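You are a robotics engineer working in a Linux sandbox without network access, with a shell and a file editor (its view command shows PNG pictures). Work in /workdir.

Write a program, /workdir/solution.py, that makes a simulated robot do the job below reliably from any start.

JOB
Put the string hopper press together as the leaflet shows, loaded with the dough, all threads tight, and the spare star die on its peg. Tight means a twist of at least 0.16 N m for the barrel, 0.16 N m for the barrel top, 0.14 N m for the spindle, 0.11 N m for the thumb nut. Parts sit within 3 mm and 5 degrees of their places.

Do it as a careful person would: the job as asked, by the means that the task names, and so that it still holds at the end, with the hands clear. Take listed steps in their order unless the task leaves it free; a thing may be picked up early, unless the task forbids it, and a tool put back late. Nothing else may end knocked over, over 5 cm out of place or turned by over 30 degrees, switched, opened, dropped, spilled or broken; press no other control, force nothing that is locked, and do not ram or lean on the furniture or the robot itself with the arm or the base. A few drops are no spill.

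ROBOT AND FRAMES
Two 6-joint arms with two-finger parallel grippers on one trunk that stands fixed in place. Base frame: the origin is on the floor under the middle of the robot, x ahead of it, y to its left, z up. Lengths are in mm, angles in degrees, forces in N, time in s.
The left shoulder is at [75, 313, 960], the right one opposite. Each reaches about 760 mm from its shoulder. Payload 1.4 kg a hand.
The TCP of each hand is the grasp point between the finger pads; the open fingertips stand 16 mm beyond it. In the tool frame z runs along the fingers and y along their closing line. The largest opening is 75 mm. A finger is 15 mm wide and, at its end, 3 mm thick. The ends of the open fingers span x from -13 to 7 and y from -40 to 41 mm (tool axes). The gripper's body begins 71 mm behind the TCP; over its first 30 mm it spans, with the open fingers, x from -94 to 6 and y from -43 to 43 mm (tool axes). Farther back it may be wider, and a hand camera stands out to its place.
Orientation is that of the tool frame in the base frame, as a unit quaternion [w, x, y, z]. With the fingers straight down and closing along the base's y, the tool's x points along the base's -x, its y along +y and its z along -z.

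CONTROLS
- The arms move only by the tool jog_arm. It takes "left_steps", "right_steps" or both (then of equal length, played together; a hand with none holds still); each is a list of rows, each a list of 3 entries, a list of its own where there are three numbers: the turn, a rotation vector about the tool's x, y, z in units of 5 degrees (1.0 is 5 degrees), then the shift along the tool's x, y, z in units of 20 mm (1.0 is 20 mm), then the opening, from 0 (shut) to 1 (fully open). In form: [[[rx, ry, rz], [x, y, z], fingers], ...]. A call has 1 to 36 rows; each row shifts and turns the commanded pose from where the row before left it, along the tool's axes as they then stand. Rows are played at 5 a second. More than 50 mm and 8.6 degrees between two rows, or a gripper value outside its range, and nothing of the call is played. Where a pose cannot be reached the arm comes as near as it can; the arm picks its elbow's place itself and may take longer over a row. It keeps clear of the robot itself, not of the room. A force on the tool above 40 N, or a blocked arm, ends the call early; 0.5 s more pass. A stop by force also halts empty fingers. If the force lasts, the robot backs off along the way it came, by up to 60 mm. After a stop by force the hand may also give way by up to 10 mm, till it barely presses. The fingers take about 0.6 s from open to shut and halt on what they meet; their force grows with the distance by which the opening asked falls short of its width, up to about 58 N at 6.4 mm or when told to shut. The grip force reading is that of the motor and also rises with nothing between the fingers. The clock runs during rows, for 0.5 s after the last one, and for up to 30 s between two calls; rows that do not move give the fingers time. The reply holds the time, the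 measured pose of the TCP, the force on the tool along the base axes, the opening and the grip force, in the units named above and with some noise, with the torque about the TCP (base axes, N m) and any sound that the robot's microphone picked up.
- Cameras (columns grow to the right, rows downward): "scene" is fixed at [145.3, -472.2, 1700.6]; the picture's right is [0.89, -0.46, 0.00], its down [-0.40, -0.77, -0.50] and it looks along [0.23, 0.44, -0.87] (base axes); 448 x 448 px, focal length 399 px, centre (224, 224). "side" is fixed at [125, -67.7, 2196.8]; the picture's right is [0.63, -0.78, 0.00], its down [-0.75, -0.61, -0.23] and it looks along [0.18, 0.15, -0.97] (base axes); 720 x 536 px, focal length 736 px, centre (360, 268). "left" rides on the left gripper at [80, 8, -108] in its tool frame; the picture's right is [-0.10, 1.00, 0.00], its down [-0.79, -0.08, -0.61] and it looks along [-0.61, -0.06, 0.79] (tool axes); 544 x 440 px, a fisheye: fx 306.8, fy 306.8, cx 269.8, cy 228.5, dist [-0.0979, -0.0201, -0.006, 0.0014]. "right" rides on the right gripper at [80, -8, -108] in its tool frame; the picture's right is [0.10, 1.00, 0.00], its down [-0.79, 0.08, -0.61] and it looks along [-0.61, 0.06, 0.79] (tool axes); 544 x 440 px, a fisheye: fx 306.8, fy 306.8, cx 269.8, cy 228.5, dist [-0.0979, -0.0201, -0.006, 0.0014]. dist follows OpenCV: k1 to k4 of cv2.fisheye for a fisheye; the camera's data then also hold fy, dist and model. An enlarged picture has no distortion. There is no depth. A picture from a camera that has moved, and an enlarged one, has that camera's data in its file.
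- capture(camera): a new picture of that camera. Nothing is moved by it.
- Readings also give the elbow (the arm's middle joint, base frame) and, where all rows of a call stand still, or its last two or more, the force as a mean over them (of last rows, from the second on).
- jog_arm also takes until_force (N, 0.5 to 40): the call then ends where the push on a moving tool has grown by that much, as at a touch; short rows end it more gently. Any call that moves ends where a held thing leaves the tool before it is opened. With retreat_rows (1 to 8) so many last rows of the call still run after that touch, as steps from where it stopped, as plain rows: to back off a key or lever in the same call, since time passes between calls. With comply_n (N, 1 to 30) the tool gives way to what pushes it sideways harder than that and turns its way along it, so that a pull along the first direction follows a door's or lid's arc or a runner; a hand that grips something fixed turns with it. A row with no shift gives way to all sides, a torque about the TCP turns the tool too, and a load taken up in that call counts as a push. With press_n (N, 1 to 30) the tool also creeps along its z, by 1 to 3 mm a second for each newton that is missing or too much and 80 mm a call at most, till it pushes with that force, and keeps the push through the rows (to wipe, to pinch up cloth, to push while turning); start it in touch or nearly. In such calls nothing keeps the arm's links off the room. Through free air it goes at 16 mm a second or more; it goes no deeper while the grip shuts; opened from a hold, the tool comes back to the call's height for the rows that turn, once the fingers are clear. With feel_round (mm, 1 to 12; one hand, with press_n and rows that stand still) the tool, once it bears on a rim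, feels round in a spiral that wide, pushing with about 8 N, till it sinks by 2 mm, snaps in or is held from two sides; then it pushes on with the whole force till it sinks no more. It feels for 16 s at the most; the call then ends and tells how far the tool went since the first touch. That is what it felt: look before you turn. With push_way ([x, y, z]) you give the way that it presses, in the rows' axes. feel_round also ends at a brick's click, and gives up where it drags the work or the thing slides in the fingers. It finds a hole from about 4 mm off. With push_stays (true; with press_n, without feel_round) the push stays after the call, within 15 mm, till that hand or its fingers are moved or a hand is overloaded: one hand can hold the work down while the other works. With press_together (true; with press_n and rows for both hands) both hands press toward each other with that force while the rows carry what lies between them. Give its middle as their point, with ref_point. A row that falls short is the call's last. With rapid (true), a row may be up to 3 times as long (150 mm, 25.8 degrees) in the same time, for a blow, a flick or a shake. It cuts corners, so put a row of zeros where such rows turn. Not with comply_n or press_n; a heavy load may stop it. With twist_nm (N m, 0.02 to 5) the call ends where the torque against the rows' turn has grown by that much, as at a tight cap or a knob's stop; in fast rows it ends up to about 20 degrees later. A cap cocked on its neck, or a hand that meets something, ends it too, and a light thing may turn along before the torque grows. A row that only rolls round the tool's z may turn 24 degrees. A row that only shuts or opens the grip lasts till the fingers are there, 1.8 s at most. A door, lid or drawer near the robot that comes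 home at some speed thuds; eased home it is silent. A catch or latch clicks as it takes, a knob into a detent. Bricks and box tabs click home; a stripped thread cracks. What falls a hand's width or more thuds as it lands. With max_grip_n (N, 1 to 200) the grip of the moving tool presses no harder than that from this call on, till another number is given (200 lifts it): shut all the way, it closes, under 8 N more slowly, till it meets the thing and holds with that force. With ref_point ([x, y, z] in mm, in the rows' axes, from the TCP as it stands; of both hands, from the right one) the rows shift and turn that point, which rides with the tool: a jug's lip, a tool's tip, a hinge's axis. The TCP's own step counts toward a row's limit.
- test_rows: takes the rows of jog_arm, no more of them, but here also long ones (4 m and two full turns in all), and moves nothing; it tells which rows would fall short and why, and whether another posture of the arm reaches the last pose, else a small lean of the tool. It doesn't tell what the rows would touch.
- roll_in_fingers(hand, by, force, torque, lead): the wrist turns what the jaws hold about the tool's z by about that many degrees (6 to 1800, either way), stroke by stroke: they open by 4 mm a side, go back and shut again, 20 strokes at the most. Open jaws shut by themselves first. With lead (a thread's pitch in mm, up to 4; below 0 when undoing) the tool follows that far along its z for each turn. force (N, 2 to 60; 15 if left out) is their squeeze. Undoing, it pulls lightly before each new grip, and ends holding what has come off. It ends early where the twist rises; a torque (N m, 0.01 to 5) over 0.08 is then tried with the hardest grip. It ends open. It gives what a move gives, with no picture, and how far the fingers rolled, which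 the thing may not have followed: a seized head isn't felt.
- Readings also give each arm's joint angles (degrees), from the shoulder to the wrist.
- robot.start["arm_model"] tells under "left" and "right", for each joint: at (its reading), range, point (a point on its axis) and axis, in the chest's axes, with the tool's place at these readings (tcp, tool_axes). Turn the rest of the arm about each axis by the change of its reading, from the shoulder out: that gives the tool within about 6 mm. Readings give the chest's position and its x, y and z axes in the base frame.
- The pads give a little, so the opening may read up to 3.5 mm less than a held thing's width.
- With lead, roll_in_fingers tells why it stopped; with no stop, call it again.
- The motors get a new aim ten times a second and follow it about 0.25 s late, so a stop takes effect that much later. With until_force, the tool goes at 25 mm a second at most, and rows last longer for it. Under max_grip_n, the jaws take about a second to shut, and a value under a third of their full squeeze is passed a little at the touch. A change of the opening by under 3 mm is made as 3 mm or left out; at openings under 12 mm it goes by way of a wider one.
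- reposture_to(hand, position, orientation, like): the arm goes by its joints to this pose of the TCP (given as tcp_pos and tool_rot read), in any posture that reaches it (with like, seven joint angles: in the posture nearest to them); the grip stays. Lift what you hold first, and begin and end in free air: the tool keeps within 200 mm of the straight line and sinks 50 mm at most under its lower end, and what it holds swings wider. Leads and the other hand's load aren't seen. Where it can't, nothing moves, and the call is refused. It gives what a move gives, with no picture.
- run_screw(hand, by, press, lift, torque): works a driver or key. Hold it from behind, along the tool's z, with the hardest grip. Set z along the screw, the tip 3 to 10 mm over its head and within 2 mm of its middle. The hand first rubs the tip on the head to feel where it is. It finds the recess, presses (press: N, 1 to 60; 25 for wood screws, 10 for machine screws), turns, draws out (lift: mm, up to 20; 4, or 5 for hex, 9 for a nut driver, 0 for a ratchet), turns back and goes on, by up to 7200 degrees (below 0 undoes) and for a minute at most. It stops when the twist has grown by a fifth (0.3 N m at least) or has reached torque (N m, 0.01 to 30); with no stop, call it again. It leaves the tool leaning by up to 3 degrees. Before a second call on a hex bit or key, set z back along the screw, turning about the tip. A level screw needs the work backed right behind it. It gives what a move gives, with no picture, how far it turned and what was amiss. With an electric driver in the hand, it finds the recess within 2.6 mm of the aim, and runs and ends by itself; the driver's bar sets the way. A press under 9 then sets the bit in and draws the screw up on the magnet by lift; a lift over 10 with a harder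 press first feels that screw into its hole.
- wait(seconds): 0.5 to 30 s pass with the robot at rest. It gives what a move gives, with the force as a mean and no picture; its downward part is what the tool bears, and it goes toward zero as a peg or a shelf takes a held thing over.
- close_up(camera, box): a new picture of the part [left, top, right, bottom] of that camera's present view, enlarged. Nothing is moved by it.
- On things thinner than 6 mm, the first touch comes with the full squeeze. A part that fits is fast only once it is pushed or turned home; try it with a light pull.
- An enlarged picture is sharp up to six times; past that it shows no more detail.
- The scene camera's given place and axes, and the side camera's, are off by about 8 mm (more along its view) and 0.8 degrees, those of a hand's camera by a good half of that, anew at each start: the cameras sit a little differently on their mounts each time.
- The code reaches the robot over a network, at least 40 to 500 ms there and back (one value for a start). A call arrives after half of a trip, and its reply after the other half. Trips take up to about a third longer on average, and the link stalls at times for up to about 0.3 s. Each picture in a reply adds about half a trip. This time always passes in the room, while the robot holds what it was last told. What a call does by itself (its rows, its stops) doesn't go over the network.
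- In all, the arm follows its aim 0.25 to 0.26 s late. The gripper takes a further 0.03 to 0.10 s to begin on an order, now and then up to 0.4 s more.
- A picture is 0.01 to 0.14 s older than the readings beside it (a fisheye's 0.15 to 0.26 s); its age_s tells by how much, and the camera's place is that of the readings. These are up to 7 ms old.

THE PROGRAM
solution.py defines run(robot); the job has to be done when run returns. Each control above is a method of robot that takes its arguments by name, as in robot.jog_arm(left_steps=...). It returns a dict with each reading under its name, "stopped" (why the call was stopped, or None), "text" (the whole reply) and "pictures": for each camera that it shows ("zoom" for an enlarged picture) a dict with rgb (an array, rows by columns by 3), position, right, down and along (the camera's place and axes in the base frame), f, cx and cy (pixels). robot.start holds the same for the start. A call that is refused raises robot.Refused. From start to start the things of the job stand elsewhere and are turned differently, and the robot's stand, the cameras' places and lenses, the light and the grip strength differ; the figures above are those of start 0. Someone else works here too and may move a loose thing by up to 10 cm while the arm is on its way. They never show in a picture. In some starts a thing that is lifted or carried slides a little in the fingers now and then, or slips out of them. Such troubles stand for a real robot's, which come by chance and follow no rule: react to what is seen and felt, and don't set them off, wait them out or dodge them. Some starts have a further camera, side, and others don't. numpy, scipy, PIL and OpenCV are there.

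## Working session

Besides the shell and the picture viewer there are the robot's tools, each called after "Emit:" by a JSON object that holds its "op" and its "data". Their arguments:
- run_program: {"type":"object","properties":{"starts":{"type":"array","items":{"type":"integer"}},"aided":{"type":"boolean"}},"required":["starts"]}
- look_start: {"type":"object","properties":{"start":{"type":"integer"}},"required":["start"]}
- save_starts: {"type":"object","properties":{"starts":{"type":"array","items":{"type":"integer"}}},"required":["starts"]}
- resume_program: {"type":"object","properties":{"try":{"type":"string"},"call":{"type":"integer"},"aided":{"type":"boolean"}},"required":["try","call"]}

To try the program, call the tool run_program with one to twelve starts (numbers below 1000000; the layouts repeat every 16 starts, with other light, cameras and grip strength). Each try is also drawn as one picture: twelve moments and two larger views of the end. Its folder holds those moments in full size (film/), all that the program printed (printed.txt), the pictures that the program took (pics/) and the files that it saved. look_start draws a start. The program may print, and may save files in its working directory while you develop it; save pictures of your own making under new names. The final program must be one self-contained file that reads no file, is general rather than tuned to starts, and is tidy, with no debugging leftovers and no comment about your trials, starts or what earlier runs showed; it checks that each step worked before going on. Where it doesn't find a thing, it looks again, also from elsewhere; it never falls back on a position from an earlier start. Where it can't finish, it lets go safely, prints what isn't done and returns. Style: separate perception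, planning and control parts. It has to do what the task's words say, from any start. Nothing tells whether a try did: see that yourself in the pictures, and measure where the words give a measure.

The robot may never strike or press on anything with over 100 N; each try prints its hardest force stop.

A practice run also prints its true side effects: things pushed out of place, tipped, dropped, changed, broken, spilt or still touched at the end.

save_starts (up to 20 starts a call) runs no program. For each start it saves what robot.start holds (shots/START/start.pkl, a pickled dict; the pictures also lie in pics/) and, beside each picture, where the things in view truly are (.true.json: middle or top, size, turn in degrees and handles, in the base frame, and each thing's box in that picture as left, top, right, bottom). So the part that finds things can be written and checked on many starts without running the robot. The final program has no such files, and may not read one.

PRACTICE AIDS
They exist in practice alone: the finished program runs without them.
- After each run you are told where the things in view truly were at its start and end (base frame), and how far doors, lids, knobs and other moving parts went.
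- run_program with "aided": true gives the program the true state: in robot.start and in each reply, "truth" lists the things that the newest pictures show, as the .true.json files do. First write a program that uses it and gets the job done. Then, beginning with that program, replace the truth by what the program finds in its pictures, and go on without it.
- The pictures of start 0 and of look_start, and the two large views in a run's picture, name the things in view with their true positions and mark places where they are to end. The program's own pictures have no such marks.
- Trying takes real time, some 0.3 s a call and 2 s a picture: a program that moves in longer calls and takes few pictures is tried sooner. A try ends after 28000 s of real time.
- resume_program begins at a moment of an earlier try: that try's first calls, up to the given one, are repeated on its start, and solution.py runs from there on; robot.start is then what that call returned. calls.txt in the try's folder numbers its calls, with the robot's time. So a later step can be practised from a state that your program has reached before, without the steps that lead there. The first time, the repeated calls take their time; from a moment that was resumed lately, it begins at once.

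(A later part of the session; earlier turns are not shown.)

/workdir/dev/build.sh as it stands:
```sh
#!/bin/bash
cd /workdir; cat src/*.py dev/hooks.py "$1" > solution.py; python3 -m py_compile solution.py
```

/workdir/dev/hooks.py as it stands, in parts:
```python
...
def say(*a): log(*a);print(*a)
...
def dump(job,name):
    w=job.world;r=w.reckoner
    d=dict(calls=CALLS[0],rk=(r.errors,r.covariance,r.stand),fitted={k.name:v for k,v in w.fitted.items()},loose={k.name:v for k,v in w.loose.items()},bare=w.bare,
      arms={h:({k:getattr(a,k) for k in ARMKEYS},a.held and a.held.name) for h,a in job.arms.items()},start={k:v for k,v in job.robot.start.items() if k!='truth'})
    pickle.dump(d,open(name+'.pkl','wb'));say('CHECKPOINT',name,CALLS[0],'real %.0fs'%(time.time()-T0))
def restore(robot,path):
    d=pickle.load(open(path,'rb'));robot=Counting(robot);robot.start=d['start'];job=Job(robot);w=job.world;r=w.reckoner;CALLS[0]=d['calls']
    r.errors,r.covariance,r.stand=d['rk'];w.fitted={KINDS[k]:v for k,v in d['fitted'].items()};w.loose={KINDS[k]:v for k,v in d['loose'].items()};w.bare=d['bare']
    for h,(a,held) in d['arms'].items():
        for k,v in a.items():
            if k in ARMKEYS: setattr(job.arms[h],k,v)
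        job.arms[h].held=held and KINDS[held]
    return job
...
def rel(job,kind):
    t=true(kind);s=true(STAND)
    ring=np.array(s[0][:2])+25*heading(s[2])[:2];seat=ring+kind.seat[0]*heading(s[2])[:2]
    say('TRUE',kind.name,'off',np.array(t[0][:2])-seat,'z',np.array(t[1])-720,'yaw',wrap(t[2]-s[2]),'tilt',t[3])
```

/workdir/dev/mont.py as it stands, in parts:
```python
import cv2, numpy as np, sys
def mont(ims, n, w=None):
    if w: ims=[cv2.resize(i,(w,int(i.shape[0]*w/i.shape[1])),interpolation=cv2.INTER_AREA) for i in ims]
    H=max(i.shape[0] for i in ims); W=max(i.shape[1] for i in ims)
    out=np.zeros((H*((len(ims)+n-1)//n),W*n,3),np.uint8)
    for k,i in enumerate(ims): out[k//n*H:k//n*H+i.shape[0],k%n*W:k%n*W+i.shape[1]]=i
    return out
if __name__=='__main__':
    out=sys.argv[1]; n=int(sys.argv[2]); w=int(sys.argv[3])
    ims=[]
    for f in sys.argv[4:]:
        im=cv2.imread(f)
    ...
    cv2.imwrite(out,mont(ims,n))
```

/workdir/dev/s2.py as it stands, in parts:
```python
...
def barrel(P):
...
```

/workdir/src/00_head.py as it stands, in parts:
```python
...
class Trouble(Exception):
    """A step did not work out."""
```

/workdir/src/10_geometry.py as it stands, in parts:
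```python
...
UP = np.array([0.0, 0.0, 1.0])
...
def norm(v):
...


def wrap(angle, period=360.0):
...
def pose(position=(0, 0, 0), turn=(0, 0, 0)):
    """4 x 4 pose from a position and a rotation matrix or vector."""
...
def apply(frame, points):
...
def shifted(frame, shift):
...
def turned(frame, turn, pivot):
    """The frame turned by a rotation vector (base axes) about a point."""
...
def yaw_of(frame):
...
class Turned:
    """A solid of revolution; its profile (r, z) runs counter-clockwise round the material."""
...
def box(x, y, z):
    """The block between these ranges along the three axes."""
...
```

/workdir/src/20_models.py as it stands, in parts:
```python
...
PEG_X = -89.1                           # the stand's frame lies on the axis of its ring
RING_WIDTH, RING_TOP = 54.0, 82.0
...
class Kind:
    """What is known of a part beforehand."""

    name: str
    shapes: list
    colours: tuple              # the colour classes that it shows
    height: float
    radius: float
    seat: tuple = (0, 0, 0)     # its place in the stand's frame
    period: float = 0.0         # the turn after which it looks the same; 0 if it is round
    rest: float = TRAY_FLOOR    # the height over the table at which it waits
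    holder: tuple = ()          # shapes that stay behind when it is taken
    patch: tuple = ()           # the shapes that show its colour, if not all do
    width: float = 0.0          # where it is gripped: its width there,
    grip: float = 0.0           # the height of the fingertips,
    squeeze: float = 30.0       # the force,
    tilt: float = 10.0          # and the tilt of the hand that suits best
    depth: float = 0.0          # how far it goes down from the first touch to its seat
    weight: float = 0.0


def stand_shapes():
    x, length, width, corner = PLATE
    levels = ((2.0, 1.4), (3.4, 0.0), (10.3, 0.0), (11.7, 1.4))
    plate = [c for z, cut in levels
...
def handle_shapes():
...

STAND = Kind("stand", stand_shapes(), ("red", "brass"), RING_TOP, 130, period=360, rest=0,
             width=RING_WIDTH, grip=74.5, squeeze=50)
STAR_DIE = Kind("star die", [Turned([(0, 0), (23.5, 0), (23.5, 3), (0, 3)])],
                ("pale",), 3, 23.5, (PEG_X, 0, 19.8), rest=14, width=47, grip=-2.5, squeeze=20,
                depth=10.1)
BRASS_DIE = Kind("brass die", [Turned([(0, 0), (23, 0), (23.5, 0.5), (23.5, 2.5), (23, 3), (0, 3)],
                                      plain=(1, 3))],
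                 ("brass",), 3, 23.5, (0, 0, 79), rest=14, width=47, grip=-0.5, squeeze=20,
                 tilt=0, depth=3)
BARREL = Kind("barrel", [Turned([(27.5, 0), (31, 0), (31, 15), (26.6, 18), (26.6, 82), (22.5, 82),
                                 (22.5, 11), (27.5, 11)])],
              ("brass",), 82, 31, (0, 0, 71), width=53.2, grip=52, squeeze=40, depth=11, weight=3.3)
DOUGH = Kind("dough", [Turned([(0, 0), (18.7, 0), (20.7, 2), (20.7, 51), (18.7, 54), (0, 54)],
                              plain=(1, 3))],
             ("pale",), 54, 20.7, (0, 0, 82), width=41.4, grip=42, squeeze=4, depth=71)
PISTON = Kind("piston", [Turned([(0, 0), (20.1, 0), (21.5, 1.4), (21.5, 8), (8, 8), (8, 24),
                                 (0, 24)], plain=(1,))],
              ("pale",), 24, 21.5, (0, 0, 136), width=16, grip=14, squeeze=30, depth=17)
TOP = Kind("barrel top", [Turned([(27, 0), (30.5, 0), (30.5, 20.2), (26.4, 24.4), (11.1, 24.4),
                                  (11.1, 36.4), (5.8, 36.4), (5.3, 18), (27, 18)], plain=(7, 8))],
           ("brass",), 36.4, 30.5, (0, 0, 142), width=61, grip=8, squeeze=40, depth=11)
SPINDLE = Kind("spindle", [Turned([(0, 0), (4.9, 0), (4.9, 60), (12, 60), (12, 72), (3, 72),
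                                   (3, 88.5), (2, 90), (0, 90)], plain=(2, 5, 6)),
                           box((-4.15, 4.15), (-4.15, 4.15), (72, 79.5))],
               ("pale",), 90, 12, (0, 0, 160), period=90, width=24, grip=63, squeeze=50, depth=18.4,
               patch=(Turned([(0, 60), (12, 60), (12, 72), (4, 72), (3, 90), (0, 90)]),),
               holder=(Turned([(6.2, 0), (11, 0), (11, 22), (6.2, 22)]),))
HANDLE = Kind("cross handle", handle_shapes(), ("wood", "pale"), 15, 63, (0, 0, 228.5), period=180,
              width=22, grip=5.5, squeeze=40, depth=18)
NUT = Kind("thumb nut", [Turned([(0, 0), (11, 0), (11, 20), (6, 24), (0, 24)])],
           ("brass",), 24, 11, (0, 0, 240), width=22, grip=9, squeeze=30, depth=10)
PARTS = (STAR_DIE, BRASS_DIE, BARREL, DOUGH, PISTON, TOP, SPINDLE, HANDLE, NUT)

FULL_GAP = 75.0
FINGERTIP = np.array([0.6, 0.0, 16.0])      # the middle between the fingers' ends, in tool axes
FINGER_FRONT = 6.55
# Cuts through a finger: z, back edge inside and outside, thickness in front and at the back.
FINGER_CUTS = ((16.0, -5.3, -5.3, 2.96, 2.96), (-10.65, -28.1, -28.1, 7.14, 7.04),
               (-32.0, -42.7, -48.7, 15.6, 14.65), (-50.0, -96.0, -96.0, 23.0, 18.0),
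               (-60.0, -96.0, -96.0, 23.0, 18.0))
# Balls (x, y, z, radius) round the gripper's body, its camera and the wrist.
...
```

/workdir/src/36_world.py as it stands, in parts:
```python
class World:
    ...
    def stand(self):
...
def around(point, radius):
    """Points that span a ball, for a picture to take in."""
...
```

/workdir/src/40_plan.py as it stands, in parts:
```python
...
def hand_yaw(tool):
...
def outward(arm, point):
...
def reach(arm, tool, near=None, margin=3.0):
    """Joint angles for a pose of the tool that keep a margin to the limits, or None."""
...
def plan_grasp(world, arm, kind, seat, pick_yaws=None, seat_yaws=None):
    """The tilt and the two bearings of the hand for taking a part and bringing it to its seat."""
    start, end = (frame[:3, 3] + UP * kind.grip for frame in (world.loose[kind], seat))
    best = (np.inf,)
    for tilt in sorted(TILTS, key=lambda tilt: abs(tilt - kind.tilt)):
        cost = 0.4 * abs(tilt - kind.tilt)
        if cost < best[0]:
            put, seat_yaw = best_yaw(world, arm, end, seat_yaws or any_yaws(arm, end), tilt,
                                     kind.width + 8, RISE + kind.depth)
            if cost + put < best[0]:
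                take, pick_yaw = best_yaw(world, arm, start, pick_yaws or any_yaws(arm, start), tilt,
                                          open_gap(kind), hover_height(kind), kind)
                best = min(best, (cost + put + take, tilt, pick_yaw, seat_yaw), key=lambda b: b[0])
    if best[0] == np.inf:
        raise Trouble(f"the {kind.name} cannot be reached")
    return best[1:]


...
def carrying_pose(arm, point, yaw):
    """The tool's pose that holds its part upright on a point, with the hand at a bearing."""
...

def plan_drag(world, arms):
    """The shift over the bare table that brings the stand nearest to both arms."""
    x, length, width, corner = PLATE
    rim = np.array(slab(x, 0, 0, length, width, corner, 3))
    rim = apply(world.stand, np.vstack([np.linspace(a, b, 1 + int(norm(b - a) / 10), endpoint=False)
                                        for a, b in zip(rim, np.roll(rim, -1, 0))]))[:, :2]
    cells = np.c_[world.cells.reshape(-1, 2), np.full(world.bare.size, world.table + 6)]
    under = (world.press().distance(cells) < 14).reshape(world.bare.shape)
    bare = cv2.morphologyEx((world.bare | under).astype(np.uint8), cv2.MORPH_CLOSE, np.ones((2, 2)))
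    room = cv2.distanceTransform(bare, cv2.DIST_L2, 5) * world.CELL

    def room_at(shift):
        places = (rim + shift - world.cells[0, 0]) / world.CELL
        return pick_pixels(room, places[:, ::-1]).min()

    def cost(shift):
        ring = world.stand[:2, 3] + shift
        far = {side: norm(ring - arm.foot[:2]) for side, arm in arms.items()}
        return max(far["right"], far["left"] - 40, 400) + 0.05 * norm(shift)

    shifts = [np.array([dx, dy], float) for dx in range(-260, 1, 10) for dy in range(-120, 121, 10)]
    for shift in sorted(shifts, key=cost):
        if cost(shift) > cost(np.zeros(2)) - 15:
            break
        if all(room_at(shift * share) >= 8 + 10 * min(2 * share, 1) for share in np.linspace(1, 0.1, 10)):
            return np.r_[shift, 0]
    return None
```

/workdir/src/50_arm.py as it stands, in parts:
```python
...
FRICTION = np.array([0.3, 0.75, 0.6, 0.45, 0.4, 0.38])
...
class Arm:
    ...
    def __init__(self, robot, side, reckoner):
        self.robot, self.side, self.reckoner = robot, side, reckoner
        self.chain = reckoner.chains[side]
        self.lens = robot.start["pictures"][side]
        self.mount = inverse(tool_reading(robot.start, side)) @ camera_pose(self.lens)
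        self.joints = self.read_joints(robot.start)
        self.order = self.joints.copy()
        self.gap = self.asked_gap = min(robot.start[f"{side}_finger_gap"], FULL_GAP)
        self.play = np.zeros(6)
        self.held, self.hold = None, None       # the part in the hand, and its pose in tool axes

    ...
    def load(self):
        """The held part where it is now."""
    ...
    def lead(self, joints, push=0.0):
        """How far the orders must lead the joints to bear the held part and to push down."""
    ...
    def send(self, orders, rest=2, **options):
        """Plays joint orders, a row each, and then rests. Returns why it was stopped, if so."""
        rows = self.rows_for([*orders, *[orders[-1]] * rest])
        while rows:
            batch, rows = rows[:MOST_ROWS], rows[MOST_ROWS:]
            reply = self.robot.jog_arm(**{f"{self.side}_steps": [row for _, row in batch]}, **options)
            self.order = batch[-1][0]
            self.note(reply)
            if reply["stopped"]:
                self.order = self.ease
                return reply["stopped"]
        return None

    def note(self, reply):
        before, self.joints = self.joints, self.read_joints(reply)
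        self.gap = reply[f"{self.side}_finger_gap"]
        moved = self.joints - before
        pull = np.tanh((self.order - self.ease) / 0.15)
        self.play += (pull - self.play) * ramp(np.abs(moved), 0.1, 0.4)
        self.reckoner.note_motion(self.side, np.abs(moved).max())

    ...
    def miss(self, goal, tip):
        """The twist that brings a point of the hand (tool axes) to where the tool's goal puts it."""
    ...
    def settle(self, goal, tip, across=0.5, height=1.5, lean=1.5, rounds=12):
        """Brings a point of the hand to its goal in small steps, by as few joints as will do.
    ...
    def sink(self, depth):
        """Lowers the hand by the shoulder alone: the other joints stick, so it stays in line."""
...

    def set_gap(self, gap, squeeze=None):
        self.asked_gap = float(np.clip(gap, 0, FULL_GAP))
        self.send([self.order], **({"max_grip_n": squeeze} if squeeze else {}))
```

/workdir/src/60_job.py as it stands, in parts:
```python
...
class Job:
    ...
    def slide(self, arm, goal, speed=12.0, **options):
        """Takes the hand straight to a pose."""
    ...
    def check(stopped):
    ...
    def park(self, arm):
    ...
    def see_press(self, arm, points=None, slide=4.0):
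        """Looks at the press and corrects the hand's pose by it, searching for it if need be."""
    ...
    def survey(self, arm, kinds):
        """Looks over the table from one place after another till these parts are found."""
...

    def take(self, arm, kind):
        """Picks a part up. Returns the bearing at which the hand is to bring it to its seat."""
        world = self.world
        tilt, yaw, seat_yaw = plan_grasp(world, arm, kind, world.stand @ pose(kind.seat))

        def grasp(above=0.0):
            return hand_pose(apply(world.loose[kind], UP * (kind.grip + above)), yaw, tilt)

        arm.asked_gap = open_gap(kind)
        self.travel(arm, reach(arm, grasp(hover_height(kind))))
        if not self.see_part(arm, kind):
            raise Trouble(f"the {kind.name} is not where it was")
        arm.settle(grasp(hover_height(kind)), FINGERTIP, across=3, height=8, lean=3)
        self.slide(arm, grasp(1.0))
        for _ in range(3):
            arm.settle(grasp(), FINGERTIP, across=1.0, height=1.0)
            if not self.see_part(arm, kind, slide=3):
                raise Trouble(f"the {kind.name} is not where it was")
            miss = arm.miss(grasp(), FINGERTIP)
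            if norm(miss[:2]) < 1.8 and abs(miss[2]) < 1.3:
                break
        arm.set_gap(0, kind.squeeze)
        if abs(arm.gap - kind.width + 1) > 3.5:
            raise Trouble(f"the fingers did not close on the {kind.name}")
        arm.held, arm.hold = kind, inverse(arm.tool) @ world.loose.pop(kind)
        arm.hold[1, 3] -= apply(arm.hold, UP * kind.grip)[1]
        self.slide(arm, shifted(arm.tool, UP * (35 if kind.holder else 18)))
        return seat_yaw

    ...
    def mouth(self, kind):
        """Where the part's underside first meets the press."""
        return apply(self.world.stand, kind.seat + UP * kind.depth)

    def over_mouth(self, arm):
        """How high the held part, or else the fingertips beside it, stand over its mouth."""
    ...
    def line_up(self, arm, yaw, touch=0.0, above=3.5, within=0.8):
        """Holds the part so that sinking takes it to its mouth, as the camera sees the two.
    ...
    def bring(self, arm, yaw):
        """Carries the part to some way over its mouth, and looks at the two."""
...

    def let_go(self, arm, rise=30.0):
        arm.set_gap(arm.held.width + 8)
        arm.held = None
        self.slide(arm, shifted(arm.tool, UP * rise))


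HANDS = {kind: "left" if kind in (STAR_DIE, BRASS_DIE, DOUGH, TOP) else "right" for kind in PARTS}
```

```bash
cd /workdir
python3 - <<'E'
p='src/20_models.py';s=open(p).read()
s=s.replace('''    depth: float = 0.0          # how far it goes down from the first touch to its seat
    weight: float = 0.0
''','''    weight: float = 0.0
    mouth: float = 0.0          # the height of its underside when it first meets the press
    release: float = 0.0        # and when it is let go or its thread begins
    pitch: float = 0.0
    tight: float = 0.0          # the twist in N m that it needs
''')
a=s.index("STAND = Kind(");b=s.index("PARTS = (")
s=s[:a]+'''STAND = Kind(
    "stand", stand_shapes(), ("red", "brass"), RING_TOP, 130, period=360, rest=0,
    width=RING_WIDTH, grip=74.5, squeeze=50)
STAR_DIE = Kind(
    "star die", [Turned([(0, 0), (23.5, 0), (23.5, 3), (0, 3)])],
    ("pale",), 3, 23.5, (PEG_X, 0, 19.8), rest=14, width=47, grip=-2.5, squeeze=20, weight=0.3,
    mouth=29.9, release=21)
BRASS_DIE = Kind(
    "brass die",
    [Turned([(0, 0), (23, 0), (23.5, 0.5), (23.5, 2.5), (23, 3), (0, 3)], plain=(1, 3))],
    ("brass",), 3, 23.5, (0, 0, 79), rest=14, width=47, grip=-0.7, squeeze=20, tilt=0, weight=0.3,
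    mouth=82, release=82)
BARREL = Kind(
    "barrel",
    [Turned([(27.5, 0), (31, 0), (31, 15), (26.6, 18), (26.6, 82), (22.5, 82), (22.5, 12),
             (27.5, 12)])],
    ("brass",), 82, 31, (0, 0, 70), width=53.2, grip=52, squeeze=40, weight=3.3,
    mouth=82, release=76, pitch=2, tight=0.16)
DOUGH = Kind(
    "dough",
    [Turned([(0, 0), (18.7, 0), (20.7, 2), (20.7, 51), (18.7, 54), (0, 54)], plain=(1, 3))],
    ("pale",), 54, 20.7, (0, 0, 82), width=41.4, grip=41, squeeze=4, weight=0.8,
    mouth=152, release=115)
PISTON = Kind(
    "piston",
    [Turned([(0, 0), (20.1, 0), (21.5, 1.4), (21.5, 8), (8, 8), (8, 24), (0, 24)], plain=(1,))],
    ("pale",), 24, 21.5, (0, 0, 136), width=16, grip=13, squeeze=30, weight=0.5,
    mouth=152, release=138)
TOP = Kind(
    "barrel top",
    [Turned([(27, 0), (30.5, 0), (30.5, 20.2), (26.4, 24.4), (11.1, 24.4), (11.1, 36.4),
             (5.8, 36.4), (5.3, 18), (27, 18)], plain=(7, 8))],
    ("brass",), 36.4, 30.5, (0, 0, 140), width=61, grip=7, squeeze=40, weight=1.8,
    mouth=152, release=146, pitch=2, tight=0.16)
SPINDLE = Kind(
    "spindle",
    [Turned([(0, 0), (4.9, 0), (4.9, 60), (12, 60), (12, 72), (3, 72), (3, 88.5), (2, 90), (0, 90)],
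            plain=(2, 5, 6)), box((-4.15, 4.15), (-4.15, 4.15), (72, 79.5))],
    ("pale",), 90, 12, (0, 0, 160), period=90,
    patch=(Turned([(0, 60), (12, 60), (12, 72), (4, 72), (3, 90), (0, 90)]),),
    holder=(Turned([(6.2, 0), (11, 0), (11, 22), (6.2, 22)]),),
    width=24, grip=60, squeeze=40, weight=0.8, mouth=176.4, release=170, pitch=2, tight=0.14)
HANDLE = Kind(
    "cross handle", handle_shapes(), ("wood", "pale"), 15, 63, (0, 0, 228.5), period=180,
    width=22, grip=4, squeeze=40, weight=0.6, mouth=246.5, release=229)
NUT = Kind(
    "thumb nut", [Turned([(0, 0), (11, 0), (11, 20), (6, 24), (0, 24)])],
    ("brass",), 24, 11, (0, 0, 240), width=22, grip=8, squeeze=30, weight=0.5,
    mouth=250, release=245, pitch=1, tight=0.11)
'''+s[b:]
open(p,'w').write(s)

p='src/40_plan.py';s=open(p).read()
s=s.replace("RISE + kind.depth)","RISE + kind.mouth - kind.release)")
s=s.replace("    start, end = (frame[:3, 3] + UP * kind.grip for frame in (world.loose[kind], seat))\n","    start = world.loose[kind][:3, 3] + UP * kind.grip\n    end = seat[:3, 3] + UP * (kind.release - kind.seat[2] + kind.grip)\n")
s=s.replace("def plan_drag(",'''def stroke_range(world, arm, tool):
    """How far the hand can turn either way about the press's axis from this pose."""
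    limits = []
    for step in (-5, 5):
        angle, joints = 0, arm.joints
        while True:
            joints = reach(arm, turned(tool, UP * (angle + step), world.stand[:3, 3]), joints, 6)
            if joints is None:
                break
            angle += step
        limits.append(angle)
    return limits


def plan_drag(''')
open(p,'w').write(s)

p='src/50_arm.py';s=open(p).read()
s=s.replace("self.order = self.ease\n                return","self.order = self.joints.copy()\n                return")
s=s.replace('''        self.gap = reply[f"{self.side}_finger_gap"]
''','''        self.gap = reply[f"{self.side}_finger_gap"]
        self.twist = reply[f"{self.side}_moment"][2]
''')
s=s.replace("        self.play = np.zeros(6)\n","        self.play, self.twist = np.zeros(6), 0.0\n")
s=s.replace("    def set_gap(",'''    def swing(self, tools, push=0.0, **options):
        """Goes through poses that lie a row apart, bearing down with a force."""
        path = [self.joints]
        for tool in tools:
            path.append(reach(self, tool, path[-1], margin=0.5))
            if path[-1] is None:
                raise Trouble("a pose is out of reach")
        ways = np.tanh(np.diff(path[1:], axis=0) / 0.4)
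        return self.send([joints + self.lead(joints, push) + FRICTION * way
                          for joints, way in zip(path[2:], ways)], **options)

    def set_gap(''')
open(p,'w').write(s)

p='src/60_job.py';s=open(p).read()
s=s.replace("kind.seat + UP * kind.depth","(*kind.seat[:2], kind.mouth)")
s=s.replace("    def let_go(",'''    def enter(self, arm, yaw):
        """Lowers the part into or over its mouth, again and again till it goes."""
        kind = arm.held
        way_in = min(kind.mouth - kind.release, 6.0)
        touch = 0.0 if way_in else max((arm.load().position - apply(arm.tool, FINGERTIP))[2], 0)
        for _ in range(6):
            self.line_up(arm, yaw, touch)
            self.check(arm.sink(self.over_mouth(arm) - touch + way_in + 1.5))
            self.see_press(arm, around(self.mouth(kind), 50), slide=0)
            aside = norm((arm.load().position - self.mouth(kind))[:2])
            if self.over_mouth(arm) < -0.45 * way_in if way_in else aside < 1.0:
                return
            self.check(arm.sink(-4))
        raise Trouble(f"the {kind.name} does not go in")

    def lower(self, arm, yaw):
        """Takes the part, which has entered, down to where it is let go."""
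        kind = arm.held
        goal = carrying_pose(arm, apply(self.world.stand, (*kind.seat[:2], kind.release)), yaw)
        if (arm.tool[:3, 3] - goal[:3, 3])[2] > 2.5:
            self.slide(arm, goal, speed=6)

    def screw_in(self, arm):
        """Turns the part home stroke by stroke, and tightens it."""
        kind, axis = arm.held, self.world.stand[:3, 3].copy()
        start = carrying_pose(arm, axis + UP * kind.release, hand_yaw(arm.tool))
        low, high = stroke_range(self.world, arm, start)
        angle = sunk = 0.0

        def turn(to, step=8.0, screwing=True, **options):
            nonlocal angle, sunk
            angles = np.linspace(angle, to, 2 + int(abs(to - angle) / step))
            drops = sunk + np.maximum(angle - angles, 0) * screwing * kind.pitch / 360
            stopped = arm.swing([shifted(turned(start, UP * a, axis), -UP * drop)
                                 for a, drop in zip(angles, drops)], 2.0 * screwing, **options)
            reached = angle + wrap(hand_yaw(arm.tool) - hand_yaw(start) - angle + (angle - to) / 2) \\
                - (angle - to) / 2 if stopped else to
            angle, sunk = reached, np.interp(-reached, -angles, drops) if to < angle else sunk
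            return stopped

        def grip_anew(at):
            turn(angle, screwing=False)
            arm.set_gap(kind.width + 14)
            self.check(turn(at, screwing=False))
            arm.set_gap(0, kind.squeeze)

        turn(high)
        arm.held = None
        for _ in range(30):
            if turn(low, twist_nm=0.12):
                if angle < low + 45:
                    grip_anew((low + high) / 2)
                twists = []
                while angle > low and len(twists) < 20:
                    self.check(turn(angle - 2))
                    twists.append(arm.twist)
                    if np.mean(twists[-2:]) > 1.5 * kind.tight + 0.08:
                        turn(angle + 1.5)
                        arm.held = kind
                        return twists
            grip_anew(high)
        raise Trouble(f"the {kind.name} does not get tight")

    def let_go(''')
s=s.replace("arm.set_gap(arm.held.width + 8)","arm.set_gap(arm.held.width + 10)")
open(p,'w').write(s)
E
cat > dev/x7.py <<'E'
def step(job,k,check=True):
    w=job.world;a=job.arms[HANDS[k]];o=job.arms['left' if a.side=='right' else 'right']
    if norm(o.tool[:2,3]-w.stand[:2,3])<250: job.park(o)
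    yaw=job.take(a,k);job.bring(a,yaw);job.enter(a,yaw);say(k.name,'entered',a.load().position-job.mouth(k));rel(job,k)
    dump(job,k.name.split()[-1]+'_in')
    if k.pitch: say(np.array(job.screw_in(a)))
    else: job.lower(a,yaw)
    job.let_go(a);w.fitted[k]=pose(k.seat);job.see_press(a,around(job.mouth(k),60));rel(job,k)
    dump(job,k.name.split()[-1])
@guarded
def run(robot):
    job=restore(robot,'/workdir/runs/019_start0/dies.pkl');w=job.world
    for k in (BARREL,DOUGH,PISTON,TOP): step(job,k)
E
dev/build.sh dev/x7.py
```

```text
(no output)
```

Emit:
{"op": "resume_program", "data": {"try": "019_start0", "call": 120, "aided": true}}

```text
start 0: the program ran to its end; ended at 383 s after 83 calls; force stops 0; side effects: none; picture: runs/023_start0/film.png
truly, at the start (base frame, mm): press stand middle [520.0, 114.0, 761.0], turned 172.0 degrees; brass die middle [444.0, 320.0, 735.0], turned -93.0 degrees; star die middle [449.0, 424.0, 735.0], turned -93.0 degrees; dough roll middle [569.0, 418.0, 751.0], turned -93.0 degrees; piston middle [403.0, -112.0, 736.0], turned -83.0 degrees; cross handle middle [483.0, -152.0, 731.0], turned -83.0 degrees; barrel middle [556.0, -93.0, 765.0], turned -83.0 degrees; barrel top middle [590.0, 335.0, 742.0], turned -64.0 degrees; spindle middle [569.0, -197.0, 769.0], turned -83.0 degrees; thumb nut middle [416.0, -216.0, 736.0], turned -83.0 degrees; yellow t-shirt middle [532.0, 700.0, 742.0], its own corners (two of the hem, then the upper outer ends) [[481.0, 676.0, 723.0], [536.0, 706.0, 722.0], [565.0, 638.0, 721.0], [488.0, 815.0, 721.0]], the middle of its top edge [578.0, 735.0, 722.0], 22% lying open; parts tray middle [512.0, 376.0, 727.0], turned -93.0 degrees; parts tray middle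 [484.0, -162.0, 733.0], turned -83.0 degrees
truly, at the end (base frame, mm): press stand middle [397.0, 54.0, 761.0], turned -177.0 degrees; brass die middle [371.0, 53.0, 800.0], turned -131.0 degrees; star die middle [460.0, 56.0, 741.0], turned -136.0 degrees; dough roll middle [508.0, 437.0, 751.0], turned -91.0 degrees; piston middle [403.0, -112.0, 736.0], turned -83.0 degrees; cross handle middle [483.0, -152.0, 731.0], turned -83.0 degrees; barrel middle [372.0, 52.0, 831.0], turned -20.0 degrees; barrel top middle [590.0, 335.0, 742.0], turned -64.0 degrees; spindle middle [569.0, -197.0, 769.0], turned -83.0 degrees; thumb nut middle [416.0, -216.0, 736.0], turned -83.0 degrees; parts tray middle [512.0, 376.0, 727.0], turned -93.0 degrees; yellow t-shirt middle [532.0, 700.0, 742.0], its own corners (two of the hem, then the upper outer ends) [[481.0, 676.0, 723.0], [536.0, 706.0, 722.0], [565.0, 638.0, 721.0], [488.0, 815.0, 721.0]], the middle of its top edge [578.0, 735.0, 722.0], 22% lying open; parts tray middle [484.0, -162.0, 733.0], turned -83.0 degrees; leaflet middle [816.0, 53.0, 853.0], turned -89.0 degrees
barrel entered [ 0.43  1.12 -3.4 ]
TRUE barrel off [-1.    0.56] z [ 80. 163.] yaw 126.0 tilt 1
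CHECKPOINT barrel_in 161 real 54s
[0.16 0.19 0.23 0.24 0.24 0.31 0.32 0.33]
TRUE barrel off [-0.03 -0.69] z [ 70. 152.] yaw 157.0 tilt 0
CHECKPOINT barrel 200 real 233s
run:1838 run:1857 step:1848 take:1649 <run_path>.Trouble: the dough is not where it was
```

```bash
cd /workdir; grep -v "fit fit_hold" runs/023_start0/dev.log | cut -c1-165 | awk -F'[][]' '$2>=126 && $2<=170 || $2>=184'
```

```text
[126] r settle<take t200 tip [551.7 -89.3 770.8] lag [-0.07  0.17 -0.59  0.05 -0.57 -0.06] gap 75.1 f [0.4 0.1 0. ] m [-0.03, 0.06, -0.02]
[127] r settle<take t202 tip [550.5 -92.  769.4] lag [ 0.01  0.15 -0.82  0.3   0.32  0.06] gap 75.1 f [-4.5 -2.  -0.3] m [0.04, -0.01, 0.0]
[128] r settle<take t203 tip [551.2 -90.5 770.6] lag [ 0.01 -0.79 -0.52 -0.07 -0.08 -0.  ] gap 75.1 f [-2.9 -1.4 -2.5] m [-0.03, -0.01, -0.01]
[129] fit fix_part sup 0.96 d [-0.31  0.34  1.39 -0.04 -0.25  0.  ] sd [0.06 0.05 0.08 0.05 0.06 0.01]
[130] r settle<take t204 tip [548.4 -91.7 770.8] lag [ 0.   -0.64 -0.22 -0.02 -0.    0.01] gap 75.1 f [-4.1 -2.9 -1.7] m [0.04, -0.05, 0.0]
[131] r settle<take t205 tip [551.3 -90.  770.9] lag [-0.05 -0.8  -0.16 -0.11 -0.03 -0.03] gap 75.1 f [-2.8 -1.2 -0.8] m [-0.03, 0.0, 0.03]
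[132] r settle<take t206 tip [551.  -90.3 771.4] lag [-0.03 -0.92 -0.04  0.33 -0.   -0.01] gap 75.1 f [ 5.8  2.9 -1.4] m [0.0, -0.01, -0.01]
[133] r settle<take t207 tip [550.5 -91.  771.1] lag [ 0.01 -0.79 -0.52  0.24  0.    0.01] gap 75.1 f [-1.8 -0.4 -2.1] m [0.02, -0.06, 0.0]
[134] r settle<take t208 tip [550.5 -90.6 771.3] lag [-0.03 -0.78 -0.39  0.15 -0.01 -0.03] gap 75.1 f [ 5.7  2.  -0.9] m [0.0, 0.02, 0.01]
[135] r settle<take t210 tip [549.9 -91.  771.2] lag [-0.   -0.81 -0.5   0.1   0.02 -0.  ] gap 75.1 f [-0.9 -0.6 -0.9] m [0.01, -0.01, 0.0]
[136] r settle<take t210 tip [553.  -89.9 774.4] lag [ 0.02 -1.09  0.34 -0.64  0.03  0.03] gap 75.1 f [-3.1 -1.1 -1.5] m [-0.01, -0.03, 0.02]
[137] r settle<take t212 tip [549.2 -91.9 769.8] lag [ 0.04 -0.01 -0.62  0.77 -0.03  0.05] gap 75.1 f [6.5 2.3 0. ] m [0.01, -0.01, -0.01]
[138] r settle<take t213 tip [551.9 -89.3 771.2] lag [-0.04 -0.84 -0.44 -0.06 -0.28 -0.05] gap 75.1 f [ 0.9 -0.3 -2.3] m [-0.01, 0.0, 0.01]
[139] r settle<take t214 tip [550.3 -91.2 771.9] lag [ 0.01 -0.73 -0.56  0.25  0.28  0.03] gap 75.1 f [-9.  -3.3 -0.9] m [0.04, -0.07, -0.03]
[140] r settle<take t215 tip [550.5 -90.9 772.2] lag [-0.01 -0.1  -0.31 -0.64 -0.01  0.01] gap 75.1 f [-4.3 -2.4 -0.2] m [0.0, 0.03, 0.01]
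[141] fit fix_part sup 0.97 d [-0.08 -0.29 -0.49 -0.09 -0.24  0.  ] sd [0.06 0.06 0.08 0.05 0.06 0.01]
[142] r set_gap<take t218 tip [553.3 -90.4 774.5] lag [ 0.1   0.01 -0.03 -0.4   0.13 -0.  ] gap 52.4 f [2.  1.1 0. ] m [-0.06, -0.09, -0.05]
[143] r follow<slide t220 tip [552.3 -90.6 788.2] lag [-0.06 -2.   -1.81  0.41 -0.18 -0.02] gap 52.4 f [-2.3 -1.  -6. ] m [0.05, -0.06, 0.0]
[144] r follow<travel t224 tip [363.   58.5 862.7] lag [ 0.24 -1.66 -0.62 -0.3   0.31  0.02] gap 52.4 f [ 4.1  3.8 -1.9] m [0.0, 0.04, 0.02]
[145] fit fix_hand sup 0.96 d [ 0.95 -0.06  1.91  0.25  0.26  0.53] sd [0.05 0.08 0.14 0.06 0.05 0.06]
[146] r follow<slide t226 tip [365.6  62.9 858.9] lag [ 0.12 -0.5   0.11 -1.1   0.02 -0.25] gap 52.4 f [-0.3 -0.2 -1.5] m [-0.01, 0.02, -0.01]
[147] r settle<line_up t227 tip [366.   62.5 858.8] lag [ 0.07 -0.21 -0.71 -0.53 -0.11 -0.  ] gap 52.4 f [-2.8 -2.3 -2.6] m [0.0, 0.02, 0.0]
[148] r settle<line_up t228 tip [365.3  63.1 858.8] lag [-0.05 -0.25 -0.43 -0.79 -0.63 -0.  ] gap 52.4 f [-0.2 -1.2 -1.6] m [-0.01, -0.03, 0.02]
[149] r settle<line_up t229 tip [365.8  62.6 858.6] lag [ 0.04 -0.23 -0.47 -0.76 -0.11 -0.07] gap 52.4 f [-0.5 -1.7 -1.8] m [-0.03, -0.01, -0.07]
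[150] r settle<line_up t230 tip [366.5  62.7 858.6] lag [ 0.12 -0.06 -0.55 -0.55 -0.02  0.04] gap 52.4 f [ 0.5  0.6 -1.6] m [-0.02, -0.01, 0.01]
[151] r settle<line_up t231 tip [364.6  63.3 858.3] lag [-0.    0.08 -0.68 -0.08 -0.34 -0.02] gap 52.4 f [-0.2 -0.1 -0.9] m [-0.02, -0.02, -0.05]
[152] r settle<line_up t232 tip [364.5  62.8 855.6] lag [-0.04 -0.34 -0.53 -0.68  0.24 -0.06] gap 52.4 f [ -8.9 -10.   -4.9] m [0.16, -0.02, 0.02]
[153] r settle<line_up t233 tip [364.8  62.8 856.9] lag [-0.03 -1.01 -0.47 -0.71  0.2   0.17] gap 52.4 f [-1.4 -2.5 -4.6] m [0.07, 0.04, -0.03]
[154] r settle<line_up t234 tip [364.   61.3 857.4] lag [ 0.02 -0.98 -0.37 -0.58 -0.08  0.08] gap 52.4 f [ 0.9 -0.2 -3.4] m [0.05, -0.03, -0.01]
[155] r settle<line_up t235 tip [364.8  63.1 857.3] lag [-0.02 -1.01 -0.39 -0.6  -0.    0.17] gap 52.4 f [ 1.9  2.1 -2.4] m [-0.02, 0.03, 0.0]
[156] r settle<line_up t236 tip [364.2  61.7 857. ] lag [-0.01 -0.99 -0.45 -0.3   0.19  0.05] gap 52.4 f [ 1.3  1.9 -2.3] m [0.02, 0.03, 0.01]
[157] r settle<line_up t238 tip [365.   63.1 856.9] lag [-0.   -1.05 -0.4  -0.65  0.03  0.19] gap 52.4 f [ 1.7  2.4 -2.2] m [0.0, 0.01, 0.01]
[158] r settle<line_up t239 tip [364.8  62.3 857. ] lag [ 0.01 -0.92 -0.62  0.02  0.17  0.06] gap 52.4 f [ 1.5  2.  -2.5] m [0.04, -0.02, 0.01]
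[159] fit fix_hand sup 0.90 d [ 0.53  0.04  0.18  0.17 -0.11  0.01] sd [0.08 0.08 0.14 0.04 0.05 0.06]
[160] r sink<enter t242 tip [363.7  62.  850.3] lag [-0.01 -0.02 -0.35 -0.62  0.01  0.08] gap 52.4 f [-2.4 -2.7 -2. ] m [-0.02, 0.0, 0.02]
[161] fit fix_hand sup 0.89 d [-0.83  0.02 -0.31 -0.03  0.13  0.03] sd [0.09 0.08 0.14 0.04 0.06 0.06]
[161] barrel entered [ 0.43  1.12 -3.4 ]
[161] TRUE barrel off [-1.    0.56] z [ 80. 163.] yaw 126.0 tilt 1
[161] CHECKPOINT barrel_in 161 real 54s
[162] r swing<turn t246 tip [361.3  54.  849.6] lag [ 0.27  0.13 -0.34 -0.28 -0.34 -3.35] gap 52.4 f [-6.4 -6.3 -3.1] m [0.41, -0.4, -0.64]
[163] r swing<turn t258 tip [365.2  50.9 846.3] lag [ 0.37  1.46 -0.58  0.25 -1.33  0.98] gap 51.8 f [-0.5 -3.2  1.5] m [-0.45, 0.5, 0.15]
[164] r swing<turn t259 tip [365.5  50.9 846.8] lag [ 0.4   0.04 -0.23 -0.33 -1.03  0.67] gap 51.8 f [ 0.6 -1.3 -1. ] m [0.0, 0.05, 0.06]
[165] r set_gap<grip_anew t260 tip [364.1  52.9 846.8] lag [ 0.4  -0.04 -0.08 -0.3  -0.31  0.77] gap 67.0 f [ 0.9  0.2 -0.1] m [-0.12, -0.01, 0.04]
[166] r swing<turn t267 tip [359.9  60.4 847.8] lag [-0.    0.96 -0.88  0.71  0.24 -0.28] gap 67.0 f [-3.6 -3.8 -0.8] m [-0.03, 0.01, -0.02]
[167] r set_gap<grip_anew t269 tip [357.4  55.5 847.5] lag [ 0.06  0.7  -0.54 -0.73  0.02 -0.15] gap 52.7 f [-5.  -5.4  0.1] m [0.23, -0.2, -0.03]
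[168] r swing<turn t280 tip [367.2  47.1 845. ] lag [ 0.61  1.32 -0.46 -0.24 -1.91  0.72] gap 52.6 f [-6.  -9.9  0.3] m [0.01, -0.16, 0.06]
[169] r swing<turn t282 tip [367.5  47.1 845.7] lag [ 0.57  0.09 -0.36 -0.63 -1.8   0.32] gap 52.6 f [3.5 1.9 0.6] m [-0.02, -0.01, 0.05]
[170] r set_gap<grip_anew t283 tip [366.1  52.2 845.3] lag [ 0.55 -0.14  0.04 -0.32 -0.53  0.35] gap 67.7 f [4.1 3.2 0.7] m [-0.07, 0.01, 0.06]
[184] r swing<turn t345 tip [367.8  47.5 842.3] lag [ 0.74  0.33 -0.71 -0.1  -1.42  1.12] gap 51.8 f [5.3 3.4 1.6] m [-0.31, 0.41, 0.09]
[185] r set_gap<grip_anew t347 tip [365.6  52.2 841.9] lag [ 0.46  0.09 -0.33  0.01 -0.63  0.69] gap 66.8 f [2.2 0.6 0.1] m [-0.09, -0.02, 0.05]
[186] r swing<turn t353 tip [359.5  59.2 842.3] lag [ 0.13  1.11 -1.33  0.88  0.44 -0.37] gap 66.8 f [-8.4 -8.6 -1.4] m [0.04, 0.0, -0.05]
[187] r set_gap<grip_anew t355 tip [357.6  55.4 841.8] lag [ 0.18  0.45 -0.34 -0.81  0.23 -0.25] gap 52.7 f [-3.3 -3.2 -0.1] m [-0.09, -0.03, -0.08]
[188] TEXT jog_arm stopped in row 3 (right hand): the torque grew by the amount asked; the commanded pose is now the measured one ['stopped in row 3 (right hand): th
[188] r swing<turn t356 tip [357.1  56.  841.8] lag [  0.68   0.83   0.78   0.06  28.71 212.07] gap 52.7 f [-3.7 -3.3 -1.6] m [-0.02, 0.01, -0.13]
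[189] r swing<turn t358 tip [357.6  56.5 841.6] lag [ 0.05  0.34  0.44 -1.29 -0.08  2.04] gap 52.7 f [-3.  -3.9  0.5] m [0.23, -0.12, 0.16]
[190] r swing<turn t359 tip [358.   56.9 841.5] lag [ 0.01  0.08  0.9  -1.61 -0.18  2.47] gap 52.7 f [1.9 1.2 2.5] m [0.42, -0.27, 0.19]
[191] r swing<turn t360 tip [358.3  57.1 841.4] lag [ 0.01 -0.18  1.35 -1.92 -0.16  2.33] gap 52.7 f [2.6 2.2 2.7] m [0.41, -0.25, 0.23]
[192] r swing<turn t361 tip [358.3  57.4 841.5] lag [-0.   -0.4   1.76 -2.28 -0.12  2.62] gap 52.7 f [5.3 4.9 3.9] m [0.38, -0.3, 0.24]
[193] r swing<turn t363 tip [358.1  57.9 841.3] lag [-0.08 -0.42  1.82 -2.26 -0.13  2.6 ] gap 52.7 f [3.5 2.8 3. ] m [0.44, -0.28, 0.24]
[194] r swing<turn t364 tip [358.6  57.6 841. ] lag [ 0.01 -0.16  1.29 -1.8  -0.05  2.68] gap 52.7 f [4.9 4.  3.6] m [0.05, 0.04, 0.31]
[195] r swing<turn t365 tip [358.5  58.1 841. ] lag [-0.06 -0.21  1.35 -1.83 -0.06  2.89] gap 52.7 f [5.9 5.2 3.8] m [0.16, -0.09, 0.32]
[196] r swing<turn t366 tip [359.1  57.7 841. ] lag [-0.01 -0.32  1.57 -2.03 -0.11  2.97] gap 52.7 f [5.8 5.1 3.3] m [0.13, -0.01, 0.33]
[197] r swing<turn t368 tip [358.2  58.  840.6] lag [-0.07  0.43  0.49 -0.81 -0.08  0.86] gap 52.7 f [-4.4 -5.   0.6] m [0.19, -0.18, 0.03]
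[197] [0.16 0.19 0.23 0.24 0.24 0.31 0.32 0.33]
[198] r set_gap<let_go t370 tip [358.2  58.  841.1] lag [-0.07  0.47  0.53 -0.9  -0.08  0.87] gap 62.8 f [0.2 0.4 0. ] m [0.0, -0.01, -0.01]
[199] r follow<slide t372 tip [358.3  57.6 867.4] lag [ 0.03 -0.47 -0.71  0.6   0.04  0.44] gap 62.8 f [-1.5 -1.5 -2.5] m [0.01, -0.06, -0.04]
[200] fit fix_hand sup 0.35 d [-0.18 -5.72 -0.05 -0.59  0.36  0.1 ] sd [0.17 0.13 0.27 0.06 0.09 0.19]
[200] fit fix_hand sup 0.83 d [ 0.87 -6.29 -1.65 -0.03  0.56  3.32] sd [0.07 0.08 0.12 0.03 0.03 0.09]
[200] TRUE barrel off [-0.03 -0.69] z [ 70. 152.] yaw 157.0 tilt 0
[200] CHECKPOINT barrel 200 real 233s
[201] r follow<travel t379 tip [ 313.7 -410.8  946.7] lag [-0.93 -1.84  1.49 -0.01  0.42  0.53] gap 62.8 f [ 5.  -1.1  1.8] m [0.01, 0.02, 0.03]
[202] l follow<travel t382 tip [565.5 419.2 790.6] lag [ 0.2   1.05 -1.13  1.06 -0.35  0.2 ] gap 63.7 f [-14.1  -3.1  -0.6] m [0.06, -0.08, 0.02]
[203] fit fix_part sup 0.05 d [11.43  3.55  1.13 -0.    0.01  0.  ] sd [2.99 0.61 2.83 0.4  0.4  0.01]
[203] run:1838 run:1857 step:1848 take:1649 <run_path>.Trouble: the dough is not where it was
```

```bash
cd /workdir
python3 - <<'E'
p='src/60_job.py';s=open(p).read()
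s=s.replace("        turn(high)\n","")
s=s.replace("arm.settle(grasp(), FINGERTIP, across=1.0, height=1.0)","arm.settle(grasp(), FINGERTIP, across=1.3, height=kind.leeway, rounds=8)")
s=s.replace("norm(miss[:2]) < 1.8 and abs(miss[2]) < 1.3","norm(miss[:2]) < 2.0 and abs(miss[2]) < kind.leeway + 0.5")
s=s.replace("plan_grasp(world, arm, kind, world.stand @ pose(kind.seat))","plan_grasp(world, arm, kind, world.stand @ pose(kind.seat), *self.yaws(arm, kind))")
s=s.replace("    def take(self",'''    def yaws(self, arm, kind):
        """The bearings at which the hand may take a part, and bring it."""
        world = self.world
        if kind is HANDLE:
            square = yaw_of(world.stand @ world.fitted[SPINDLE])
            return (list(yaw_of(world.loose[kind]) + np.array([0, 180])),
                    list(square + np.array([0, 90, 180, 270])))
        if kind.pitch:
            return None, list(outward(arm, world.stand[:3, 3]) + np.array([90, 75]))
        return None, None

    def take(self''')
open(p,'w').write(s)
p='src/20_models.py';s=open(p).read()
s=s.replace("    squeeze: float = 30.0       # the force,\n","    leeway: float = 2.0         # how far that may be off,\n    squeeze: float = 30.0       # the force,\n")
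s=s.replace("grip=-2.5, squeeze=20","grip=-2.5, leeway=1.5, squeeze=20").replace("grip=-0.7, squeeze=20","grip=-0.7, leeway=1, squeeze=20").replace("grip=4, squeeze=40","grip=4, leeway=1.2, squeeze=40")
open(p,'w').write(s)
E
cat > dev/x7.py <<'E'
def step(job,k,check=True):
    w=job.world;a=job.arms[HANDS[k]];o=job.arms['left' if a.side=='right' else 'right']
    if norm(o.tool[:2,3]-w.stand[:2,3])<250: job.park(o)
    try: yaw=job.take(a,k)
    except Trouble as t:
        say(t);job.middle=114;del w.loose[k];say(job.survey(a,[k]));yaw=job.take(a,k)
    job.bring(a,yaw);job.enter(a,yaw);say(k.name,'entered',a.load().position-job.mouth(k));rel(job,k)
    dump(job,k.name.split()[-1]+'_in')
    if k.pitch: say(np.array(job.screw_in(a)))
    else: job.lower(a,yaw)
    job.let_go(a);w.fitted[k]=pose(k.seat);job.see_press(a,around(job.mouth(k),60));rel(job,k)
    dump(job,k.name.split()[-1])
@guarded
def run(robot):
    job=restore(robot,'/workdir/runs/023_start0/barrel.pkl');w=job.world
    for k in (DOUGH,PISTON,TOP): step(job,k)
E
dev/build.sh dev/x7.py
```

```text
(no output)
```

Emit:
{"op": "resume_program", "data": {"try": "023_start0", "call": 200, "aided": true}}

```text
start 0: the program ran to its end; ended at 394 s after 10 calls; force stops 0; side effects: press dough is still touched; picture: runs/024_start0/film.png
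truly, at the start (base frame, mm): press stand middle [520.0, 114.0, 761.0], turned 172.0 degrees; brass die middle [444.0, 320.0, 735.0], turned -93.0 degrees; star die middle [449.0, 424.0, 735.0], turned -93.0 degrees; dough roll middle [569.0, 418.0, 751.0], turned -93.0 degrees; piston middle [403.0, -112.0, 736.0], turned -83.0 degrees; cross handle middle [483.0, -152.0, 731.0], turned -83.0 degrees; barrel middle [556.0, -93.0, 765.0], turned -83.0 degrees; barrel top middle [590.0, 335.0, 742.0], turned -64.0 degrees; spindle middle [569.0, -197.0, 769.0], turned -83.0 degrees; thumb nut middle [416.0, -216.0, 736.0], turned -83.0 degrees; yellow t-shirt middle [532.0, 700.0, 742.0], its own corners (two of the hem, then the upper outer ends) [[481.0, 676.0, 723.0], [536.0, 706.0, 722.0], [565.0, 638.0, 721.0], [488.0, 815.0, 721.0]], the middle of its top edge [578.0, 735.0, 722.0], 22% lying open; parts tray middle [512.0, 376.0, 727.0], turned -93.0 degrees; parts tray middle [484.0, -162.0, 733.0], turned -83.0 degrees
truly, at the end (base frame, mm): press stand middle [397.0, 54.0, 761.0], turned -177.0 degrees; brass die middle [371.0, 53.0, 800.0], turned -131.0 degrees; star die middle [460.0, 56.0, 741.0], turned -136.0 degrees; dough roll middle [508.0, 437.0, 751.0], turned -91.0 degrees; piston middle [403.0, -112.0, 736.0], turned -83.0 degrees; cross handle middle [483.0, -152.0, 731.0], turned -83.0 degrees; barrel middle [372.0, 52.0, 831.0], turned -20.0 degrees; barrel top middle [590.0, 335.0, 742.0], turned -64.0 degrees; spindle middle [569.0, -197.0, 769.0], turned -83.0 degrees; thumb nut middle [416.0, -216.0, 736.0], turned -83.0 degrees; parts tray middle [512.0, 376.0, 727.0], turned -93.0 degrees; yellow t-shirt middle [532.0,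 700.0, 742.0], its own corners (two of the hem, then the upper outer ends) [[481.0, 676.0, 723.0], [536.0, 706.0, 722.0], [565.0, 638.0, 721.0], [488.0, 815.0, 721.0]], the middle of its top edge [578.0, 735.0, 722.0], 22% lying open; parts tray middle [484.0, -162.0, 733.0], turned -83.0 degrees
the dough is not where it was
[]
run:1849 run:1871 step:1861 take:1673 <run_path>.Trouble: the fingers did not close on the dough
```

```bash
cd /workdir; cut -c1-165 runs/024_start0/dev.log; ls runs/024_start0; python3 dev/mont.py /tmp/m.jpg 3 500 runs/024_start0/v02*.jpg runs/023_start0/v0200.jpg
```

```text
[201] r follow<travel t379 tip [ 314.2 -411.7  947.3] lag [-0.93 -1.85  1.63  0.02  0.21  0.41] gap 62.8 f [ 2.4 -0.3  1.3] m [0.01, 0.02, 0.04]
[202] l follow<travel t382 tip [564.7 418.  789.8] lag [ 0.2   0.11  0.48 -0.22 -0.09  0.18] gap 63.7 f [-13.   -2.6  -0.4] m [0.0, -0.09, -0.01]
[203] fit fix_part sup 0.06 d [11.59  2.35  1.12 -0.    0.01  0.  ] sd [2.91 0.5  2.78 0.4  0.4  0.01]
[203] the dough is not where it was
[204] l follow<travel t385 tip [447.7 392.5 958.7] lag [-0.09 -1.66  1.18 -0.24 -0.35 -0.51] gap 63.7 f [8.5 1.9 2.6] m [0.01, -0.01, 0.06]
[205] []
[206] l follow<travel t388 tip [499.8 439.  793.8] lag [-0.2   0.58  0.66 -0.68  0.34  0.5 ] gap 63.7 f [ 0.7 -0.1  2.2] m [-0.02, 0.05, -0.07]
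[207] fit fix_part sup 0.74 d [ 0.81 -0.08 -1.84  0.05  0.37 -0.  ] sd [0.14 0.07 0.21 0.12 0.26 0.01]
[208] l follow<slide t391 tip [500.7 439.3 764.3] lag [-0.12  0.35  1.11 -1.04  0.18  0.4 ] gap 63.7 f [-1.1 -0.6  2.4] m [-0.01, 0.06, -0.04]
[209] fit fix_part sup 0.88 d [ 0.11 -0.18  0.23  0.08  0.61 -0.  ] sd [0.1  0.05 0.11 0.08 0.17 0.01]
[210] l set_gap<take t394 tip [498.5 439.  761.2] lag [-0.08  0.42  0.2  -0.31  0.15  0.34] gap 35.6 f [-1.3 -0.6  1.2] m [0.03, -0.05, -0.06]
[210] run:1849 run:1871 step:1861 take:1673 <run_path>.Trouble: the fingers did not close on the dough
calls.txt
dev.log
film
film.png
pics
printed.txt
solution.py
v0203.jpg
v0207.jpg
v0209.jpg
```

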